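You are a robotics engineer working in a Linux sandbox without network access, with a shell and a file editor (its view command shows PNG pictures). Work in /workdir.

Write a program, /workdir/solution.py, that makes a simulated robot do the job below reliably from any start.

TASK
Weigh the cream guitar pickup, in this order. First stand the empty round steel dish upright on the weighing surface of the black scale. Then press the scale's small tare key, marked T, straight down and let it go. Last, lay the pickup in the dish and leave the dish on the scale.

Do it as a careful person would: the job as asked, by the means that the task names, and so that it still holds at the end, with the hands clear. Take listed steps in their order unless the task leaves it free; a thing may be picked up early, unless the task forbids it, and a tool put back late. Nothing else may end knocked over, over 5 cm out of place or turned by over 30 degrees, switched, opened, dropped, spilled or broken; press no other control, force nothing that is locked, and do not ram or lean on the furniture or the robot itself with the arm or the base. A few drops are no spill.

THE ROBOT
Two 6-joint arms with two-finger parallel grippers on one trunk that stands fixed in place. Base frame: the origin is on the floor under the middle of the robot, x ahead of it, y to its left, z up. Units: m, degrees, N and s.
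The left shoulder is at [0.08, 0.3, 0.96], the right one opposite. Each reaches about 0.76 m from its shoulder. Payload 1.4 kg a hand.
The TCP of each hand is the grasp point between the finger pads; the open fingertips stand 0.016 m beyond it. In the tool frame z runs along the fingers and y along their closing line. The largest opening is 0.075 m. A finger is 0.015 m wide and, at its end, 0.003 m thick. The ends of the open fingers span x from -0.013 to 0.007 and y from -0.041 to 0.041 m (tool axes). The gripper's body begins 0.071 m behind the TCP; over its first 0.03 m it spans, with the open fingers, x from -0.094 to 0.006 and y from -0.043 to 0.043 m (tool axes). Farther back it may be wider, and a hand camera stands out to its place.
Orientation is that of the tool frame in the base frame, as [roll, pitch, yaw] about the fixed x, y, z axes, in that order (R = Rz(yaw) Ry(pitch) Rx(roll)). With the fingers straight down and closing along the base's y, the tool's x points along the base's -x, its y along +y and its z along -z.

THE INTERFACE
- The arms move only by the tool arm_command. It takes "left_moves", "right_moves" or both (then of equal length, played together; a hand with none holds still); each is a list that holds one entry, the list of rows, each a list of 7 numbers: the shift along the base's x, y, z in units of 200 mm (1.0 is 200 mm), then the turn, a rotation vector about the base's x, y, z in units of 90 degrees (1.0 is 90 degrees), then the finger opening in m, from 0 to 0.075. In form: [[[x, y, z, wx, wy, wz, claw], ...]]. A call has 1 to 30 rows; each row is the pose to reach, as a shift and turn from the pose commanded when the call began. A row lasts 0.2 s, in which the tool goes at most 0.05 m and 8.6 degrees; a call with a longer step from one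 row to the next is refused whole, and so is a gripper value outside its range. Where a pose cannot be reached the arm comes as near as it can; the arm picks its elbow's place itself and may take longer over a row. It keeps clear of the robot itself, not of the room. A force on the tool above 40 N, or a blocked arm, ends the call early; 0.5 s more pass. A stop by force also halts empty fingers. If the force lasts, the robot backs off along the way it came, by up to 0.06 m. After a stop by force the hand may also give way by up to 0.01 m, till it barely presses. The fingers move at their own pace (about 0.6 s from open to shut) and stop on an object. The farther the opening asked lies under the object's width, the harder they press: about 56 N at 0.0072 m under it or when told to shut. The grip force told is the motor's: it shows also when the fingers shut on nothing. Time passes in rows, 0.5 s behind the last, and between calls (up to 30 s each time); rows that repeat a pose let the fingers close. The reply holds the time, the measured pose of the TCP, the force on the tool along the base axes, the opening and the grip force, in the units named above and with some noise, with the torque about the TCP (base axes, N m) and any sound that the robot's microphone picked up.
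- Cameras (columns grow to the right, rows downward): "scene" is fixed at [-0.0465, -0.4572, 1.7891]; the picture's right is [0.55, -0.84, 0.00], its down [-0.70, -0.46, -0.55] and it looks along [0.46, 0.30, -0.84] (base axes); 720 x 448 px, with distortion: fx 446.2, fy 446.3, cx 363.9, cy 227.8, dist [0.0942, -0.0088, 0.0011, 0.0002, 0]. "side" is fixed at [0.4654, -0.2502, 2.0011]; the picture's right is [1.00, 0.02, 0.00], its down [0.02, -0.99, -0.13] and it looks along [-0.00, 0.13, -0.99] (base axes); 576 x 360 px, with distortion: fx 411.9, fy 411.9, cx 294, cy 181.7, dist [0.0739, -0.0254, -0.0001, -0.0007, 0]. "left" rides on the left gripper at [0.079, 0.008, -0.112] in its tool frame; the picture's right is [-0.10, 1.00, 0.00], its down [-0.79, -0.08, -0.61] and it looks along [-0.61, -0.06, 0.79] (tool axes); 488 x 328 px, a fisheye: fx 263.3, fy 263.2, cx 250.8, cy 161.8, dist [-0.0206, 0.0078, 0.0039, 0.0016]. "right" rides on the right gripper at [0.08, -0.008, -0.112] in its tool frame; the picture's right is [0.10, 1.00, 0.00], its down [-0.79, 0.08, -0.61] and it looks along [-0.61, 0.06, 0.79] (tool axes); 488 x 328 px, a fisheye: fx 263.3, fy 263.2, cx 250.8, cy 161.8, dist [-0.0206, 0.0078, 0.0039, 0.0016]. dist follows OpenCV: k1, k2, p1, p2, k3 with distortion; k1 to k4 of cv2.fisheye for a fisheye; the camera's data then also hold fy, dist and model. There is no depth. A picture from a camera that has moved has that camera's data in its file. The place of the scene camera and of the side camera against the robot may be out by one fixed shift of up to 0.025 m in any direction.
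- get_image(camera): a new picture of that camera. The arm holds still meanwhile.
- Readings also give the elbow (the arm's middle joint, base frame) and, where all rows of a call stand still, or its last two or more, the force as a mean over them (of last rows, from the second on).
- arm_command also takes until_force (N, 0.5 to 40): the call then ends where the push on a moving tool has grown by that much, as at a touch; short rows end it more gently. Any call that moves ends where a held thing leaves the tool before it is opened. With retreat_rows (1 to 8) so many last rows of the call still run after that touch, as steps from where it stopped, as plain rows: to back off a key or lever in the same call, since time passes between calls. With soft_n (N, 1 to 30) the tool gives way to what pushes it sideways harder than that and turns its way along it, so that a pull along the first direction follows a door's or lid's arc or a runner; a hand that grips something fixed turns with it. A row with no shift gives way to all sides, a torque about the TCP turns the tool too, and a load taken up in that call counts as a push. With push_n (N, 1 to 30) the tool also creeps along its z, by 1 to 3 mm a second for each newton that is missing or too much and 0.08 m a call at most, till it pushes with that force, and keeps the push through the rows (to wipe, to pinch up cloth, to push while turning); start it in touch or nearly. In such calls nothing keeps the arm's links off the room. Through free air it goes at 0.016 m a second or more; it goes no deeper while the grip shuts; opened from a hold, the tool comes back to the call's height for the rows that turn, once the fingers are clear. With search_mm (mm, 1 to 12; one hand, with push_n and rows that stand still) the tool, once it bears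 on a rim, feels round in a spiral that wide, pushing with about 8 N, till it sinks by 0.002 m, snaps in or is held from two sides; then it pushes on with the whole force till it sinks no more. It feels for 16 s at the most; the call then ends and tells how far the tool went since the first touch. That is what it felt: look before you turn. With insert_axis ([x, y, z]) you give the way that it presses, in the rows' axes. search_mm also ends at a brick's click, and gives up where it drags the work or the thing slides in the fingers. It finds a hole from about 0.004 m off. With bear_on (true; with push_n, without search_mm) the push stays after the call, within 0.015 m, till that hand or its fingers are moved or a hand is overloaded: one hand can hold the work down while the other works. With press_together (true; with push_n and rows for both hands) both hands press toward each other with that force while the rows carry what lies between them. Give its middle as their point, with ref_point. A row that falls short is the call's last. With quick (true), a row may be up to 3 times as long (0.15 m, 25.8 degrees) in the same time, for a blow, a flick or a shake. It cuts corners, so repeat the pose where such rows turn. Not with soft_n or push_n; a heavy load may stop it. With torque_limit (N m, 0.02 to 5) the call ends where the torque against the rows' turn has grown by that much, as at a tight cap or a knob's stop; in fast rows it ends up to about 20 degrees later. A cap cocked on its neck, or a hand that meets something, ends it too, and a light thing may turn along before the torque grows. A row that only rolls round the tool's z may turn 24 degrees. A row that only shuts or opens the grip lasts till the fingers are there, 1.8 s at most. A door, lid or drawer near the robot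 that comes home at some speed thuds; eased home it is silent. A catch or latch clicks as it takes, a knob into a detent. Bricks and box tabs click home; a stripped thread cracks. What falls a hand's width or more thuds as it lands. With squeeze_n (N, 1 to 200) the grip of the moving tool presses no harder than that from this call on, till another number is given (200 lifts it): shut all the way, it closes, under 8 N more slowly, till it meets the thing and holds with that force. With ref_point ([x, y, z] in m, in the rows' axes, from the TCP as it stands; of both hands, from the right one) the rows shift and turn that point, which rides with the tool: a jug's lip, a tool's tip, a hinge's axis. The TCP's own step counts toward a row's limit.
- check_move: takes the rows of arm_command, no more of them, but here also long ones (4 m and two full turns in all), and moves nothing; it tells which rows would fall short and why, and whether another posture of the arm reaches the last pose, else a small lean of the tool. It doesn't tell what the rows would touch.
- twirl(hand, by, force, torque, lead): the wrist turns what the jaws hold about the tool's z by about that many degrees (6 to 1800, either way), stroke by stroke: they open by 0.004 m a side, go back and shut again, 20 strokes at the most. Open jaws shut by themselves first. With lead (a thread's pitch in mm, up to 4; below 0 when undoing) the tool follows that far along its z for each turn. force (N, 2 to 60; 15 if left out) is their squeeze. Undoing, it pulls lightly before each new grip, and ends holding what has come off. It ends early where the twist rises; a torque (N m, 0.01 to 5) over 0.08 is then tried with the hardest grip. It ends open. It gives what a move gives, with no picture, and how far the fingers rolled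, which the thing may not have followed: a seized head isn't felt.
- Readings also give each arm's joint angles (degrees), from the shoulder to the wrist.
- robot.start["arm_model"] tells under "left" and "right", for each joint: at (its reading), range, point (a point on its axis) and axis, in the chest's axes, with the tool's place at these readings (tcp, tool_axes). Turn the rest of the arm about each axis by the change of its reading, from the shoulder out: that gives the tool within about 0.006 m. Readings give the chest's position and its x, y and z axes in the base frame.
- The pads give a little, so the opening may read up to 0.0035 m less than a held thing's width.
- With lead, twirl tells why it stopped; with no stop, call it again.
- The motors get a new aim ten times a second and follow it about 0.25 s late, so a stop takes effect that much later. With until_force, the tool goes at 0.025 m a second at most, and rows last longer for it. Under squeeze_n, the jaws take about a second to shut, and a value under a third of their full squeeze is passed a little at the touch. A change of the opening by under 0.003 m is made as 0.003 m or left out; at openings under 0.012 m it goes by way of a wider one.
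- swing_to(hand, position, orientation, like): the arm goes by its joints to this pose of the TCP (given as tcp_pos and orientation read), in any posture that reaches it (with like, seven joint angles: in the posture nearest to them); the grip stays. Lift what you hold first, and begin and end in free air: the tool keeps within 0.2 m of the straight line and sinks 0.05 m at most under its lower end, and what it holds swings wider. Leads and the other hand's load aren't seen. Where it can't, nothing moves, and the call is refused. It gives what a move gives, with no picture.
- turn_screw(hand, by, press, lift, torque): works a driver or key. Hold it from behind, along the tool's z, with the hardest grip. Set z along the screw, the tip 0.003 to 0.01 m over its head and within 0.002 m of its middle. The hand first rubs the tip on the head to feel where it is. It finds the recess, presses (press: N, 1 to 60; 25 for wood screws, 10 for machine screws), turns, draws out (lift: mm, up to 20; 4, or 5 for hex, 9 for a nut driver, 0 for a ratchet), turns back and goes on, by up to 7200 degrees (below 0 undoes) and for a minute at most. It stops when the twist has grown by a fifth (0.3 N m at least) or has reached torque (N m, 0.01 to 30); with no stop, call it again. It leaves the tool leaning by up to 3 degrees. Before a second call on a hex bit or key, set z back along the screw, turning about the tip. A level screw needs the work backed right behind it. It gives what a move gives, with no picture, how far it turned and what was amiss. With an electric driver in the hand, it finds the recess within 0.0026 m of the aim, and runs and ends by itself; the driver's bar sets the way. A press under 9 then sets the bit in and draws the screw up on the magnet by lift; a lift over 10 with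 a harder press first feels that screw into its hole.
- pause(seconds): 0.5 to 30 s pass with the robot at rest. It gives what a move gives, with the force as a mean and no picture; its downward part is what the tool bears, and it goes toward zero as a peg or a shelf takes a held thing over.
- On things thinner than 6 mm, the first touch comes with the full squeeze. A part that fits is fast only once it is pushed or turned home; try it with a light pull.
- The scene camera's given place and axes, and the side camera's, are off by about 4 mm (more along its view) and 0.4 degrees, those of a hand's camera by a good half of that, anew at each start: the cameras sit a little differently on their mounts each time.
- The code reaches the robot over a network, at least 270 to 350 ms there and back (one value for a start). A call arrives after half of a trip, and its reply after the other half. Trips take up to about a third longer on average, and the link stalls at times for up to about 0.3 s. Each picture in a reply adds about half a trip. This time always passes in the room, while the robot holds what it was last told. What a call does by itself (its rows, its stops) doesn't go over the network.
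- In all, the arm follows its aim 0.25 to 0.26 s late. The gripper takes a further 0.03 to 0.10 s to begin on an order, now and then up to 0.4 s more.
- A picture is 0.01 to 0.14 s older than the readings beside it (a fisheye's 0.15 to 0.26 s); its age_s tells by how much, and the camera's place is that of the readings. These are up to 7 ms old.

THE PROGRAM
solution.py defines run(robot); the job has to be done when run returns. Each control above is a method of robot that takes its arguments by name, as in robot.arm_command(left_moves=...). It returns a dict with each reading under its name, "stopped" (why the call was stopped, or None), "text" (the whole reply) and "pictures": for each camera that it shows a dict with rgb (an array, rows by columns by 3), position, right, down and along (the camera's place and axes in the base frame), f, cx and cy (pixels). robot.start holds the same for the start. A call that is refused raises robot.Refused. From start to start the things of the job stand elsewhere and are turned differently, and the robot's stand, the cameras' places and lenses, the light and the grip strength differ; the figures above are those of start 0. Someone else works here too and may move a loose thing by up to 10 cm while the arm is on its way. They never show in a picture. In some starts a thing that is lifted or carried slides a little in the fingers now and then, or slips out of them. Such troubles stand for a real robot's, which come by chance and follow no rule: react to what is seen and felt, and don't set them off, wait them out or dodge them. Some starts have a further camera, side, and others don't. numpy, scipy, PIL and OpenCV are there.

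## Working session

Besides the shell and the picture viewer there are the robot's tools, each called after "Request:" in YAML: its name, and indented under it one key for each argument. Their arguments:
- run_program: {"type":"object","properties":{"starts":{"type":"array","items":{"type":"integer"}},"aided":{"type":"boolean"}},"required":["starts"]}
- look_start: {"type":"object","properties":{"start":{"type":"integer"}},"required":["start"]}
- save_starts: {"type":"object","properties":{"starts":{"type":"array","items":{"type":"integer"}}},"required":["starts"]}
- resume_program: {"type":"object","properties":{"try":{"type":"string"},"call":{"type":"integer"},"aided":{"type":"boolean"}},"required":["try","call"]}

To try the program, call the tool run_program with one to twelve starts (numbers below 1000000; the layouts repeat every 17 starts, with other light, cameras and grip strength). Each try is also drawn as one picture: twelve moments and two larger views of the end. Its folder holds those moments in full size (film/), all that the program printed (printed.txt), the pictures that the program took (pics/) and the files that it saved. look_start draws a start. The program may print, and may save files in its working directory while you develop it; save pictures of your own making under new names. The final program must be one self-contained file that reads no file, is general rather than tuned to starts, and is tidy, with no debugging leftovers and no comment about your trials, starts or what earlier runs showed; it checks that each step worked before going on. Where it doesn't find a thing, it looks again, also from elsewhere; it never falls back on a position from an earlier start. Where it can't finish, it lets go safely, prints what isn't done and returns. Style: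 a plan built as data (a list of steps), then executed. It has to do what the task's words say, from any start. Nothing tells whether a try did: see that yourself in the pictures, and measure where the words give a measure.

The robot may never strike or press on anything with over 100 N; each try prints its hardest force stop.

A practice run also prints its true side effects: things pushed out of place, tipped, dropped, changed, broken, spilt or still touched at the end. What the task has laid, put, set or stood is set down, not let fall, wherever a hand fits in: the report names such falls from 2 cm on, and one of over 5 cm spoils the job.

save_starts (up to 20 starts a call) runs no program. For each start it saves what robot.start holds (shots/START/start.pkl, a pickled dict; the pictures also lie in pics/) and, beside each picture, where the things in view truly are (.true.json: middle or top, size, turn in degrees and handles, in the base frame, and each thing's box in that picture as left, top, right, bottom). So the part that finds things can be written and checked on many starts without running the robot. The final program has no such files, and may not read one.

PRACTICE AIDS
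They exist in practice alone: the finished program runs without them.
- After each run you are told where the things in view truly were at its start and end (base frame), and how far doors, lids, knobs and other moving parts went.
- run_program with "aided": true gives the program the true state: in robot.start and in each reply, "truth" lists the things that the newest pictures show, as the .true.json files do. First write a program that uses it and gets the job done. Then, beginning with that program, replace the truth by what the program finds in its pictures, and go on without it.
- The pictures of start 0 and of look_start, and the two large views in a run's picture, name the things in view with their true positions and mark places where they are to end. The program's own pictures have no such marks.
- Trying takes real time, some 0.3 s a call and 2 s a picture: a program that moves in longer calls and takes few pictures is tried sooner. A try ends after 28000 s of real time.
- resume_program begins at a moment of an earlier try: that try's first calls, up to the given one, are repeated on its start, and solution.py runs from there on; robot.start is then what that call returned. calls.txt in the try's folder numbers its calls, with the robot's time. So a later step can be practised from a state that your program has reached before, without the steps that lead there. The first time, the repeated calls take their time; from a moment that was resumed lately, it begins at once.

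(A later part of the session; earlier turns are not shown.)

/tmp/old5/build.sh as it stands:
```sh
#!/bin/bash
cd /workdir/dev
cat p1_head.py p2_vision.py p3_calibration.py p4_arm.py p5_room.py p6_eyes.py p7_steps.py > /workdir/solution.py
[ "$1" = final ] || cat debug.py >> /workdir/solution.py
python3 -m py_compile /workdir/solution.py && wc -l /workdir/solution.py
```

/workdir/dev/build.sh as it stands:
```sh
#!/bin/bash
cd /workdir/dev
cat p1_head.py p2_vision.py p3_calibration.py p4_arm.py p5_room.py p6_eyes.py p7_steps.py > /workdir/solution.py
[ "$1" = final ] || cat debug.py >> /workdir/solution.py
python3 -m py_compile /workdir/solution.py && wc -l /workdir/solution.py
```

View /workdir/view/x.png

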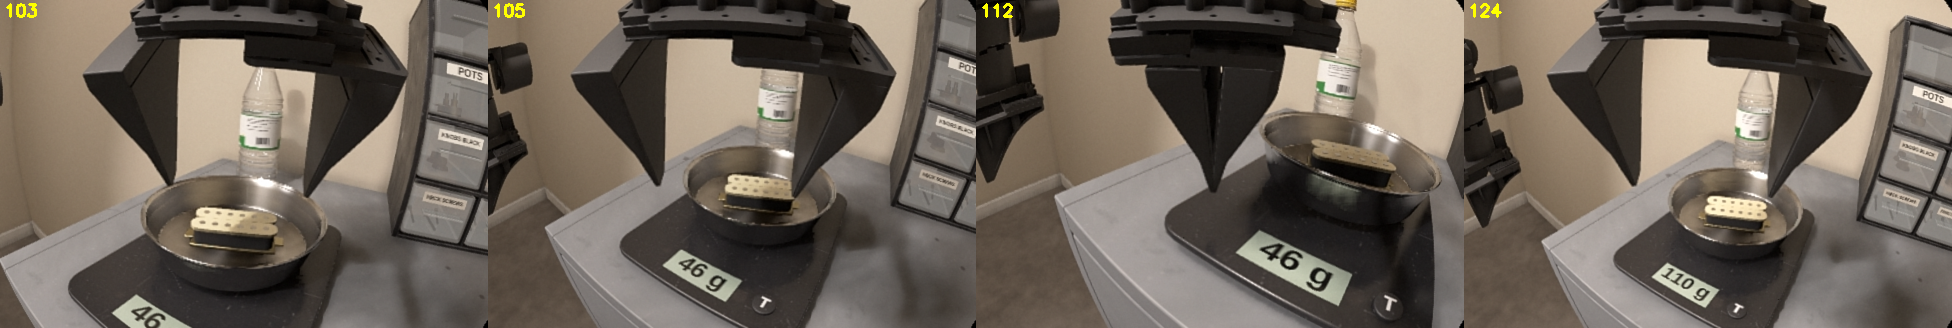

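```bash
cd /workdir/dev; ./build.sh final; cp ../solution.py final_touch.py; diff final_key8.py ../solution.py; awk 'length>120' ../solution.py; python3 -m pyflakes ../solution.py 2>&1 | head
```

```text
1563 /workdir/solution.py
28a29
> BARE_HOUSING = np.array([-0.086, 0.055, SCALE_HEIGHT])  # across the display from the key, and off the pan
65a67
> TOUCH_FORCE = 5.0  # just enough to get past the joints' friction
1055,1056c1057,1058
<     def key_hand(self, key):
<         """The best tool pose that sets the tip of the shut fingers on the key; its cost."""
---
>     def pointing_hand(self, spot):
>         """The best tool pose that sets the tip of the shut fingers on a spot of the scale; its cost."""
1058c1060
<         poses = tip_at(key, self.facing(key) @ turn(UP, roll) @ leaning(tilt))
---
>         poses = tip_at(spot, self.facing(spot) @ turn(UP, roll) @ leaning(tilt))
1294c1296
<         self.calibrated = self.tared = False
---
>         self.calibrated = self.tared = self.weighed = False
1337a1340
>         self.weighed = False
1390a1394,1408
>     def point_at(self, spot):
>         """Hold the tip of the shut fingers just above a spot of the scale; returns the tool pose that touches it."""
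>         arm, poses, planner = self.arm, self.room.poses, self.planner
>         touch = planner.feasible(planner.pointing_hand(poses["scale"].at(spot)), "reach the scale")
>         arm.opening = 0.0
>         planner.travel(raised(touch, HOVER))
>         arm.settle(touch.shifted(UP * 0.025))
>         self.eyes.look()
>         if not self.eyes.scale_seen:
>             raise Trouble("the scale is not where it was")
>         touch = tip_at(poses["scale"].at(spot), touch.R)
>         arm.settle(touch.shifted(UP * 0.015))
>         arm.settle(touch.shifted(UP * 0.008))
>         return touch
> 
1423c1441
<         arm, room, planner, eyes = self.arm, self.room, self.planner, self.eyes
---
>         arm, eyes = self.arm, self.eyes
1427,1436c1445
<         press = planner.feasible(planner.key_hand(room.poses["scale"].at(KEY_TOP)), "reach the key")
<         arm.opening = 0.0
<         planner.travel(raised(press, HOVER))
<         arm.settle(press.shifted(UP * 0.025))
<         eyes.look()
<         if not eyes.scale_seen:
<             raise Trouble("the scale is not where it was")
<         press = tip_at(room.poses["scale"].at(KEY_TOP), press.R)
<         arm.settle(press.shifted(UP * 0.015))
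<         arm.settle(press.shifted(UP * 0.008))
---
>         press = self.point_at(KEY_TOP)
1478a1488,1500
>     def read_scale(self):
>         """The display may keep a value from while the fingers held the load; a touch on the housing renews it."""
>         arm, eyes = self.arm, self.eyes
>         eyes.locate("scale")
>         touch = self.point_at(BARE_HOUSING)
>         trim = arm.trim
>         arm.move(touch, 0.002, trim + arm.trim_for(touch, -UP * TOUCH_FORCE))
>         arm.move(touch.shifted(UP * 0.025), trim=trim)
>         eyes.locate("scale")
>         if not eyes.shows_weight:
>             raise Trouble("no weight can be made out on the display")
>         self.weighed = True
> 
1498a1521,1523
>     def weight_shown(self):
>         return self.weighed
> 
1508a1534
>     Step("see that the scale shows the weight", Job.read_scale, Job.weight_shown, 3),
python3.13: No module named pyflakes
```

Request:
run_program:
  starts: [6000,6001,6002,6003,6004,6005,6006,6007,6008]

```text
start 6000: the program ran to its end; ended at 258 s after 109 calls; force stops 0; side effects: none; picture: runs/051_start6000/film.png
truly, at the start (base frame, m): steel parts dish middle [0.57, -0.362, 0.921], turned -96.0 degrees; bench scale pan top [0.664, -0.02, 0.918], turned -90.0 degrees; bench scale tare button middle [0.56, -0.075, 0.919], slid to -0.0 (shut 0.0, open 0.002); cream humbucker pickup middle [0.693, -0.285, 0.909], turned 90.0 degrees; parts dish top [0.57, -0.362, 0.914], turned -96.0 degrees; bench scale middle [0.646, -0.02, 0.909], turned -90.0 degrees
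truly, at the end (base frame, m): steel parts dish middle [0.666, -0.019, 0.939], turned -23.0 degrees; bench scale pan top [0.664, -0.02, 0.918], turned -90.0 degrees; bench scale tare button middle [0.56, -0.075, 0.919], slid to -0.0 (shut 0.0, open 0.002); cream humbucker pickup middle [0.663, -0.022, 0.941], turned 115.0 degrees; parts dish top [0.666, -0.019, 0.932], turned -23.0 degrees; potentiometer middle [0.794, -0.362, 1.073], turned 180.0 degrees; amber control knob middle [0.795, -0.362, 0.993], turned -180.0 degrees; bench scale middle [0.646, -0.02, 0.909], turned -90.0 degrees; potentiometer middle [0.794, -0.265, 1.073], turned 180.0 degrees; black control knob middle [0.794, -0.265, 0.993], turned -180.0 degrees; neck screw middle [0.778, -0.268, 0.915], turned -171.0 degrees; third second parts cabinet drawer middle [0.813, -0.361, 1.002], slid to 0.0 (shut 0.0, open 0.125); second second parts cabinet drawer middle [0.813, -0.361, 1.075], slid to 0.0 (shut 0.0, open 0.125); third left parts cabinet drawer middle [0.813, -0.264, 1.002], slid to 0.0 (shut 0.0, open 0.125); second left parts cabinet drawer middle [0.813, -0.264, 1.075], slid to 0.0 (shut 0.0, open 0.125); bottom second parts cabinet drawer middle [0.813, -0.361, 0.929], slid to 0.0 (shut 0.0, open 0.125)
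truly, parts that move: bench scale tare button slides from 0 (shut) to 2 (open) mm: -0 at the start, -0 to 2 on the way, -0 at the end; third second parts cabinet drawer slides from 0 (shut) to 125 (open) mm: 0 at the start, 0 to 0 on the way, 0 at the end; second second parts cabinet drawer slides from 0 (shut) to 125 (open) mm: 0 at the start, 0 to 0 on the way, 0 at the end; third left parts cabinet drawer slides from 0 (shut) to 125 (open) mm: 0 at the start, 0 to 0 on the way, 0 at the end; second left parts cabinet drawer slides from 0 (shut) to 125 (open) mm: 0 at the start, 0 to 0 on the way, 0 at the end; bottom second parts cabinet drawer slides from 0 (shut) to 125 (open) mm: 0 at the start, 0 to 0 on the way, 0 at the end; bottom left parts cabinet drawer slides from 0 (shut) to 125 (open) mm: 0 at the start, 0 to 0 on the way, 0 at the end; top left parts cabinet drawer slides from 0 (shut) to 125 (open) mm: 0 at the start, 0 to 0 on the way, 0 at the end
Done: the pickup lies in the dish on the tared scale.

start 6001: the program ran to its end; ended at 310 s after 107 calls; force stops 0; side effects: none; picture: runs/051_start6001/film.png
truly, at the start (base frame, m): steel parts dish middle [0.529, -0.377, 0.921], turned -102.0 degrees; bench scale pan top [0.608, 0.03, 0.918], turned -90.0 degrees; bench scale tare button middle [0.504, -0.025, 0.919], slid to -0.0 (shut 0.0, open 0.002); cream humbucker pickup middle [0.644, -0.17, 0.909], turned 64.0 degrees; parts dish top [0.529, -0.377, 0.914], turned -102.0 degrees; bench scale middle [0.59, 0.03, 0.909], turned -90.0 degrees
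truly, at the end (base frame, m): steel parts dish middle [0.61, 0.03, 0.939], turned -21.0 degrees; bench scale pan top [0.608, 0.03, 0.918], turned -90.0 degrees; bench scale tare button middle [0.504, -0.025, 0.919], slid to -0.0 (shut 0.0, open 0.002); cream humbucker pickup middle [0.612, 0.036, 0.941], turned 117.0 degrees; parts dish top [0.61, 0.03, 0.932], turned -21.0 degrees; bench scale middle [0.59, 0.03, 0.909], turned -90.0 degrees; amber control knob middle [0.795, -0.362, 0.993], turned -180.0 degrees; black control knob middle [0.794, -0.265, 0.993], turned -180.0 degrees; neck screw middle [0.778, -0.268, 0.915], turned -171.0 degrees; third second parts cabinet drawer middle [0.813, -0.361, 1.002], slid to 0.0 (shut 0.0, open 0.125); second second parts cabinet drawer middle [0.813, -0.361, 1.075], slid to 0.0 (shut 0.0, open 0.125); third left parts cabinet drawer middle [0.813, -0.264, 1.002], slid to 0.0 (shut 0.0, open 0.125); second left parts cabinet drawer middle [0.813, -0.264, 1.075], slid to 0.0 (shut 0.0, open 0.125); bottom second parts cabinet drawer middle [0.813, -0.361, 0.929], slid to 0.0 (shut 0.0, open 0.125); third third parts cabinet drawer middle [0.813, -0.458, 1.002], slid to 0.0 (shut 0.0, open 0.125); top second parts cabinet drawer middle [0.813, -0.361, 1.148], slid to 0.0 (shut 0.0, open 0.125)
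truly, parts that move: bench scale tare button slides from 0 (shut) to 2 (open) mm: -0 at the start, -0 to 2 on the way, -0 at the end; third second parts cabinet drawer slides from 0 (shut) to 125 (open) mm: 0 at the start, 0 to 0 on the way, 0 at the end; second second parts cabinet drawer slides from 0 (shut) to 125 (open) mm: 0 at the start, 0 to 0 on the way, 0 at the end; third left parts cabinet drawer slides from 0 (shut) to 125 (open) mm: 0 at the start, 0 to 0 on the way, 0 at the end; second left parts cabinet drawer slides from 0 (shut) to 125 (open) mm: 0 at the start, 0 to 0 on the way, 0 at the end; bottom second parts cabinet drawer slides from 0 (shut) to 125 (open) mm: 0 at the start, 0 to 0 on the way, 0 at the end; bottom left parts cabinet drawer slides from 0 (shut) to 125 (open) mm: 0 at the start, 0 to 0 on the way, 0 at the end; top left parts cabinet drawer slides from 0 (shut) to 125 (open) mm: 0 at the start, 0 to 0 on the way, 0 at the end
Done: the pickup lies in the dish on the tared scale.

start 6002: the program ran to its end; ended at 225 s after 96 calls; force stops 0; side effects: none; picture: runs/051_start6002/film.png
truly, at the start (base frame, m): steel parts dish middle [0.636, -0.367, 0.921], turned -14.0 degrees; bench scale pan top [0.608, 0.016, 0.918], turned -90.0 degrees; bench scale tare button middle [0.504, -0.039, 0.919], slid to -0.0 (shut 0.0, open 0.002); cream humbucker pickup middle [0.687, -0.21, 0.909], turned 98.0 degrees; parts dish top [0.636, -0.367, 0.914], turned -14.0 degrees; bench scale middle [0.59, 0.016, 0.909], turned -90.0 degrees
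truly, at the end (base frame, m): steel parts dish middle [0.606, 0.022, 0.939], turned 38.0 degrees; bench scale pan top [0.608, 0.016, 0.918], turned -90.0 degrees; bench scale tare button middle [0.504, -0.039, 0.919], slid to -0.0 (shut 0.0, open 0.002); cream humbucker pickup middle [0.61, 0.022, 0.941], turned 121.0 degrees; parts dish top [0.606, 0.022, 0.932], turned 38.0 degrees; bench scale middle [0.59, 0.016, 0.909], turned -90.0 degrees; potentiometer middle [0.794, -0.362, 1.073], turned 180.0 degrees; amber control knob middle [0.795, -0.362, 0.993], turned -180.0 degrees; potentiometer middle [0.794, -0.265, 1.073], turned 180.0 degrees; black control knob middle [0.794, -0.265, 0.993], turned -180.0 degrees; neck screw middle [0.778, -0.268, 0.915], turned -171.0 degrees; third second parts cabinet drawer middle [0.813, -0.361, 1.002], slid to 0.0 (shut 0.0, open 0.125); second second parts cabinet drawer middle [0.813, -0.361, 1.075], slid to 0.0 (shut 0.0, open 0.125); third left parts cabinet drawer middle [0.813, -0.264, 1.002], slid to 0.0 (shut 0.0, open 0.125); bottom second parts cabinet drawer middle [0.813, -0.361, 0.929], slid to 0.0 (shut 0.0, open 0.125); second left parts cabinet drawer middle [0.813, -0.264, 1.075], slid to 0.0 (shut 0.0, open 0.125)
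truly, parts that move: bench scale tare button slides from 0 (shut) to 2 (open) mm: -0 at the start, -0 to 2 on the way, -0 at the end; third second parts cabinet drawer slides from 0 (shut) to 125 (open) mm: 0 at the start, 0 to 0 on the way, 0 at the end; second second parts cabinet drawer slides from 0 (shut) to 125 (open) mm: 0 at the start, 0 to 0 on the way, 0 at the end; third left parts cabinet drawer slides from 0 (shut) to 125 (open) mm: 0 at the start, 0 to 0 on the way, 0 at the end; second left parts cabinet drawer slides from 0 (shut) to 125 (open) mm: 0 at the start, 0 to 0 on the way, 0 at the end; bottom second parts cabinet drawer slides from 0 (shut) to 125 (open) mm: 0 at the start, 0 to 0 on the way, 0 at the end; bottom left parts cabinet drawer slides from 0 (shut) to 125 (open) mm: 0 at the start, 0 to 0 on the way, 0 at the end; top left parts cabinet drawer slides from 0 (shut) to 125 (open) mm: 0 at the start, 0 to 0 on the way, 0 at the end
Done: the pickup lies in the dish on the tared scale.

start 6003: the simulator could not run this start; take another

start 6004: the program ran to its end; ended at 228 s after 98 calls; force stops 0; side effects: none; picture: runs/051_start6004/film.png
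truly, at the start (base frame, m): steel parts dish middle [0.589, -0.345, 0.921], turned 10.0 degrees; bench scale pan top [0.608, 0.019, 0.918], turned -90.0 degrees; bench scale tare button middle [0.504, -0.036, 0.919], slid to -0.0 (shut 0.0, open 0.002); cream humbucker pickup middle [0.532, -0.194, 0.909], turned 104.0 degrees; parts dish top [0.589, -0.345, 0.914], turned 10.0 degrees; bench scale middle [0.59, 0.019, 0.909], turned -90.0 degrees
truly, at the end (base frame, m): steel parts dish middle [0.61, 0.02, 0.939], turned 66.0 degrees; bench scale pan top [0.608, 0.019, 0.918], turned -90.0 degrees; bench scale tare button middle [0.504, -0.036, 0.919], slid to -0.0 (shut 0.0, open 0.002); cream humbucker pickup middle [0.621, 0.026, 0.941], turned 121.0 degrees; parts dish top [0.61, 0.02, 0.932], turned 66.0 degrees; bench scale middle [0.59, 0.019, 0.909], turned -90.0 degrees; potentiometer middle [0.794, -0.362, 1.073], turned 180.0 degrees; amber control knob middle [0.795, -0.362, 0.993], turned -180.0 degrees; potentiometer middle [0.794, -0.265, 1.073], turned 180.0 degrees; black control knob middle [0.794, -0.265, 0.993], turned -180.0 degrees; third second parts cabinet drawer middle [0.813, -0.361, 1.002], slid to 0.0 (shut 0.0, open 0.125); second second parts cabinet drawer middle [0.813, -0.361, 1.075], slid to 0.0 (shut 0.0, open 0.125); third left parts cabinet drawer middle [0.813, -0.264, 1.002], slid to 0.0 (shut 0.0, open 0.125); second left parts cabinet drawer middle [0.813, -0.264, 1.075], slid to 0.0 (shut 0.0, open 0.125); bottom second parts cabinet drawer middle [0.813, -0.361, 0.929], slid to 0.0 (shut 0.0, open 0.125); third third parts cabinet drawer middle [0.813, -0.458, 1.002], slid to 0.0 (shut 0.0, open 0.125)
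truly, parts that move: bench scale tare button slides from 0 (shut) to 2 (open) mm: -0 at the start, -0 to 2 on the way, -0 at the end; third second parts cabinet drawer slides from 0 (shut) to 125 (open) mm: 0 at the start, 0 to 0 on the way, 0 at the end; second second parts cabinet drawer slides from 0 (shut) to 125 (open) mm: 0 at the start, 0 to 0 on the way, 0 at the end; third left parts cabinet drawer slides from 0 (shut) to 125 (open) mm: 0 at the start, 0 to 0 on the way, 0 at the end; second left parts cabinet drawer slides from 0 (shut) to 125 (open) mm: 0 at the start, 0 to 0 on the way, 0 at the end; bottom second parts cabinet drawer slides from 0 (shut) to 125 (open) mm: 0 at the start, 0 to 0 on the way, 0 at the end; third third parts cabinet drawer slides from 0 (shut) to 125 (open) mm: 0 at the start, 0 to 0 on the way, 0 at the end; bottom left parts cabinet drawer slides from 0 (shut) to 125 (open) mm: 0 at the start, 0 to 0 on the way, 0 at the end
Done: the pickup lies in the dish on the tared scale.

start 6005: the program ran to its end; ended at 228 s after 95 calls; force stops 0; side effects: none; picture: runs/051_start6005/film.png
truly, at the start (base frame, m): steel parts dish middle [0.614, -0.358, 0.921], turned 29.0 degrees; bench scale pan top [0.572, -0.02, 0.918], turned -90.0 degrees; bench scale tare button middle [0.468, -0.075, 0.919], slid to -0.0 (shut 0.0, open 0.002); cream humbucker pickup middle [0.501, -0.218, 0.909], turned 178.0 degrees; parts dish top [0.614, -0.358, 0.914], turned 29.0 degrees; bench scale middle [0.554, -0.02, 0.909], turned -90.0 degrees
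truly, at the end (base frame, m): steel parts dish middle [0.569, -0.019, 0.939], turned 79.0 degrees; bench scale pan top [0.572, -0.02, 0.918], turned -90.0 degrees; bench scale tare button middle [0.468, -0.075, 0.919], slid to -0.0 (shut 0.0, open 0.002); cream humbucker pickup middle [0.571, -0.021, 0.941], turned -151.0 degrees; parts dish top [0.569, -0.019, 0.932], turned 79.0 degrees; bench scale middle [0.554, -0.02, 0.909], turned -90.0 degrees; amber control knob middle [0.795, -0.362, 0.993], turned -180.0 degrees; black control knob middle [0.794, -0.265, 0.993], turned -180.0 degrees; third second parts cabinet drawer middle [0.813, -0.361, 1.002], slid to 0.0 (shut 0.0, open 0.125); second second parts cabinet drawer middle [0.813, -0.361, 1.075], slid to 0.0 (shut 0.0, open 0.125); third left parts cabinet drawer middle [0.813, -0.264, 1.002], slid to 0.0 (shut 0.0, open 0.125); second left parts cabinet drawer middle [0.813, -0.264, 1.075], slid to 0.0 (shut 0.0, open 0.125); bottom second parts cabinet drawer middle [0.813, -0.361, 0.929], slid to 0.0 (shut 0.0, open 0.125); third third parts cabinet drawer middle [0.813, -0.458, 1.002], slid to 0.0 (shut 0.0, open 0.125); top second parts cabinet drawer middle [0.813, -0.361, 1.148], slid to 0.0 (shut 0.0, open 0.125); second third parts cabinet drawer middle [0.813, -0.458, 1.075], slid to 0.0 (shut 0.0, open 0.125)
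truly, parts that move: bench scale tare button slides from 0 (shut) to 2 (open) mm: -0 at the start, -0 to 2 on the way, -0 at the end; third second parts cabinet drawer slides from 0 (shut) to 125 (open) mm: 0 at the start, 0 to 0 on the way, 0 at the end; second second parts cabinet drawer slides from 0 (shut) to 125 (open) mm: 0 at the start, 0 to 0 on the way, 0 at the end; third left parts cabinet drawer slides from 0 (shut) to 125 (open) mm: 0 at the start, 0 to 0 on the way, 0 at the end; second left parts cabinet drawer slides from 0 (shut) to 125 (open) mm: 0 at the start, 0 to 0 on the way, 0 at the end; bottom second parts cabinet drawer slides from 0 (shut) to 125 (open) mm: 0 at the start, 0 to 0 on the way, 0 at the end; third third parts cabinet drawer slides from 0 (shut) to 125 (open) mm: 0 at the start, 0 to 0 on the way, 0 at the end; bottom left parts cabinet drawer slides from 0 (shut) to 125 (open) mm: 0 at the start, 0 to 0 on the way, 0 at the end
Done: the pickup lies in the dish on the tared scale.

start 6006: the program ran to its end; ended at 239 s after 96 calls; force stops 0; side effects: none; picture: runs/051_start6006/film.png
truly, at the start (base frame, m): steel parts dish middle [0.557, -0.399, 0.921], turned 123.0 degrees; bench scale pan top [0.608, 0.012, 0.918], turned -90.0 degrees; bench scale tare button middle [0.504, -0.043, 0.919], slid to -0.0 (shut 0.0, open 0.002); cream humbucker pickup middle [0.625, -0.155, 0.909], turned 149.0 degrees; parts dish top [0.557, -0.399, 0.914], turned 123.0 degrees; bench scale middle [0.59, 0.012, 0.909], turned -90.0 degrees
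truly, at the end (base frame, m): steel parts dish middle [0.611, 0.014, 0.939], turned -174.0 degrees; bench scale pan top [0.608, 0.012, 0.918], turned -90.0 degrees; bench scale tare button middle [0.504, -0.043, 0.919], slid to -0.0 (shut 0.0, open 0.002); cream humbucker pickup middle [0.613, 0.015, 0.941], turned -151.0 degrees; parts dish top [0.611, 0.014, 0.932], turned -174.0 degrees; bench scale middle [0.59, 0.012, 0.909], turned -90.0 degrees; amber control knob middle [0.795, -0.362, 0.993], turned -180.0 degrees; neck screw middle [0.778, -0.268, 0.915], turned -171.0 degrees; third second parts cabinet drawer middle [0.813, -0.361, 1.002], slid to 0.0 (shut 0.0, open 0.125); second second parts cabinet drawer middle [0.813, -0.361, 1.075], slid to 0.0 (shut 0.0, open 0.125); third left parts cabinet drawer middle [0.813, -0.264, 1.002], slid to 0.0 (shut 0.0, open 0.125); bottom second parts cabinet drawer middle [0.813, -0.361, 0.929], slid to 0.0 (shut 0.0, open 0.125); second left parts cabinet drawer middle [0.813, -0.264, 1.075], slid to 0.0 (shut 0.0, open 0.125); third third parts cabinet drawer middle [0.813, -0.458, 1.002], slid to 0.0 (shut 0.0, open 0.125); second third parts cabinet drawer middle [0.813, -0.458, 1.075], slid to 0.0 (shut 0.0, open 0.125); top second parts cabinet drawer middle [0.813, -0.361, 1.148], slid to 0.0 (shut 0.0, open 0.125)
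truly, parts that move: bench scale tare button slides from 0 (shut) to 2 (open) mm: -0 at the start, -0 to 2 on the way, -0 at the end; third second parts cabinet drawer slides from 0 (shut) to 125 (open) mm: 0 at the start, 0 to 0 on the way, 0 at the end; second second parts cabinet drawer slides from 0 (shut) to 125 (open) mm: 0 at the start, 0 to 0 on the way, 0 at the end; third left parts cabinet drawer slides from 0 (shut) to 125 (open) mm: 0 at the start, 0 to 0 on the way, 0 at the end; second left parts cabinet drawer slides from 0 (shut) to 125 (open) mm: 0 at the start, 0 to 0 on the way, 0 at the end; bottom second parts cabinet drawer slides from 0 (shut) to 125 (open) mm: 0 at the start, 0 to 0 on the way, 0 at the end; bottom left parts cabinet drawer slides from 0 (shut) to 125 (open) mm: 0 at the start, 0 to 0 on the way, 0 at the end; top left parts cabinet drawer slides from 0 (shut) to 125 (open) mm: 0 at the start, 0 to 0 on the way, 0 at the end
Done: the pickup lies in the dish on the tared scale.

start 6007: the program ran to its end; ended at 251 s after 109 calls; force stops 0; side effects: none; picture: runs/051_start6007/film.png
truly, at the start (base frame, m): steel parts dish middle [0.628, -0.339, 0.921], turned -91.0 degrees; bench scale pan top [0.608, 0.014, 0.918], turned -90.0 degrees; bench scale tare button middle [0.504, -0.041, 0.919], slid to -0.0 (shut 0.0, open 0.002); cream humbucker pickup middle [0.692, -0.163, 0.909], turned -100.0 degrees; parts dish top [0.628, -0.339, 0.914], turned -91.0 degrees; bench scale middle [0.59, 0.014, 0.909], turned -90.0 degrees; neck screw middle [0.778, -0.268, 0.915], turned -171.0 degrees; bottom left parts cabinet drawer middle [0.813, -0.264, 0.929], slid to 0.0 (shut 0.0, open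 0.125); bottom second parts cabinet drawer middle [0.813, -0.361, 0.929], slid to 0.0 (shut 0.0, open 0.125); third left parts cabinet drawer middle [0.813, -0.264, 1.002], slid to 0.0 (shut 0.0, open 0.125); third second parts cabinet drawer middle [0.813, -0.361, 1.002], slid to 0.0 (shut 0.0, open 0.125); right cupboard door middle [0.457, -0.425, 0.47], turned to 0.0 degrees (shut 0.0, open 105.0); tremolo spring middle [0.8, -0.482, 0.916], turned -171.0 degrees; tremolo spring middle [0.812, -0.458, 0.916], turned -180.0 degrees; spare bridge post middle [0.8, -0.459, 0.995], turned -171.0 degrees; bottom third parts cabinet drawer middle [0.813, -0.458, 0.929], slid to 0.0 (shut 0.0, open 0.125)
truly, at the end (base frame, m): steel parts dish middle [0.606, 0.016, 0.939], turned -41.0 degrees; bench scale pan top [0.608, 0.014, 0.918], turned -90.0 degrees; bench scale tare button middle [0.504, -0.041, 0.919], slid to -0.0 (shut 0.0, open 0.002); cream humbucker pickup middle [0.609, 0.015, 0.941], turned -57.0 degrees; parts dish top [0.606, 0.016, 0.932], turned -41.0 degrees; bench scale middle [0.59, 0.014, 0.909], turned -90.0 degrees; amber control knob middle [0.795, -0.362, 0.993], turned -180.0 degrees; neck screw middle [0.778, -0.268, 0.915], turned -171.0 degrees; third second parts cabinet drawer middle [0.813, -0.361, 1.002], slid to 0.0 (shut 0.0, open 0.125); second second parts cabinet drawer middle [0.813, -0.361, 1.075], slid to 0.0 (shut 0.0, open 0.125); bottom second parts cabinet drawer middle [0.813, -0.361, 0.929], slid to 0.0 (shut 0.0, open 0.125); third left parts cabinet drawer middle [0.813, -0.264, 1.002], slid to 0.0 (shut 0.0, open 0.125); third third parts cabinet drawer middle [0.813, -0.458, 1.002], slid to 0.0 (shut 0.0,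 open 0.125); second left parts cabinet drawer middle [0.813, -0.264, 1.075], slid to 0.0 (shut 0.0, open 0.125); second third parts cabinet drawer middle [0.813, -0.458, 1.075], slid to 0.0 (shut 0.0, open 0.125); top second parts cabinet drawer middle [0.813, -0.361, 1.148], slid to 0.0 (shut 0.0, open 0.125)
truly, parts that move: bench scale tare button slides from 0 (shut) to 2 (open) mm: -0 at the start, -0 to 2 on the way, -0 at the end; bottom left parts cabinet drawer slides from 0 (shut) to 125 (open) mm: 0 at the start, 0 to 0 on the way, 0 at the end; bottom second parts cabinet drawer slides from 0 (shut) to 125 (open) mm: 0 at the start, 0 to 0 on the way, 0 at the end; third left parts cabinet drawer slides from 0 (shut) to 125 (open) mm: 0 at the start, 0 to 0 on the way, 0 at the end; third second parts cabinet drawer slides from 0 (shut) to 125 (open) mm: 0 at the start, 0 to 0 on the way, 0 at the end; right cupboard door turns from 0 (shut) to 105 (open) degrees: 0 at the start, 0 to 0 on the way, 0 at the end; bottom third parts cabinet drawer slides from 0 (shut) to 125 (open) mm: 0 at the start, 0 to 0 on the way, 0 at the end; second left parts cabinet drawer slides from 0 (shut) to 125 (open) mm: 0 at the start, 0 to 0 on the way, 0 at the end
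Done: the pickup lies in the dish on the tared scale.

start 6008: the program ran to its end; ended at 223 s after 93 calls; force stops 0; side effects: none; picture: runs/051_start6008/film.png
truly, at the start (base frame, m): steel parts dish middle [0.524, -0.393, 0.921], turned -161.0 degrees; bench scale pan top [0.608, -0.061, 0.918], turned -90.0 degrees; bench scale tare button middle [0.504, -0.116, 0.919], slid to -0.0 (shut 0.0, open 0.002); cream humbucker pickup middle [0.571, -0.197, 0.909], turned -154.0 degrees; parts dish top [0.524, -0.393, 0.914], turned -161.0 degrees; bench scale middle [0.59, -0.061, 0.909], turned -90.0 degrees
truly, at the end (base frame, m): steel parts dish middle [0.61, -0.058, 0.939], turned -113.0 degrees; bench scale pan top [0.608, -0.061, 0.918], turned -90.0 degrees; bench scale tare button middle [0.504, -0.116, 0.919], slid to -0.0 (shut 0.0, open 0.002); cream humbucker pickup middle [0.607, -0.058, 0.941], turned -156.0 degrees; parts dish top [0.61, -0.058, 0.932], turned -113.0 degrees; bench scale middle [0.59, -0.061, 0.909], turned -90.0 degrees; amber control knob middle [0.795, -0.362, 0.993], turned -180.0 degrees; third second parts cabinet drawer middle [0.813, -0.361, 1.002], slid to 0.0 (shut 0.0, open 0.125); second second parts cabinet drawer middle [0.813, -0.361, 1.075], slid to 0.0 (shut 0.0, open 0.125); third left parts cabinet drawer middle [0.813, -0.264, 1.002], slid to 0.0 (shut 0.0, open 0.125); bottom second parts cabinet drawer middle [0.813, -0.361, 0.929], slid to 0.0 (shut 0.0, open 0.125); second left parts cabinet drawer middle [0.813, -0.264, 1.075], slid to 0.0 (shut 0.0, open 0.125); third third parts cabinet drawer middle [0.813, -0.458, 1.002], slid to 0.0 (shut 0.0, open 0.125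); second third parts cabinet drawer middle [0.813, -0.458, 1.075], slid to 0.0 (shut 0.0, open 0.125); top second parts cabinet drawer middle [0.813, -0.361, 1.148], slid to 0.0 (shut 0.0, open 0.125); bottom left parts cabinet drawer middle [0.813, -0.264, 0.929], slid to 0.0 (shut 0.0, open 0.125)
truly, parts that move: bench scale tare button slides from 0 (shut) to 2 (open) mm: -0 at the start, -0 to 2 on the way, -0 at the end; third second parts cabinet drawer slides from 0 (shut) to 125 (open) mm: 0 at the start, 0 to 0 on the way, 0 at the end; second second parts cabinet drawer slides from 0 (shut) to 125 (open) mm: 0 at the start, 0 to 0 on the way, 0 at the end; third left parts cabinet drawer slides from 0 (shut) to 125 (open) mm: 0 at the start, 0 to 0 on the way, 0 at the end; second left parts cabinet drawer slides from 0 (shut) to 125 (open) mm: 0 at the start, 0 to 0 on the way, 0 at the end; bottom second parts cabinet drawer slides from 0 (shut) to 125 (open) mm: 0 at the start, 0 to 0 on the way, 0 at the end; third third parts cabinet drawer slides from 0 (shut) to 125 (open) mm: 0 at the start, 0 to 0 on the way, 0 at the end; bottom left parts cabinet drawer slides from 0 (shut) to 125 (open) mm: 0 at the start, 0 to 0 on the way, 0 at the end
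Done: the pickup lies in the dish on the tared scale.
```

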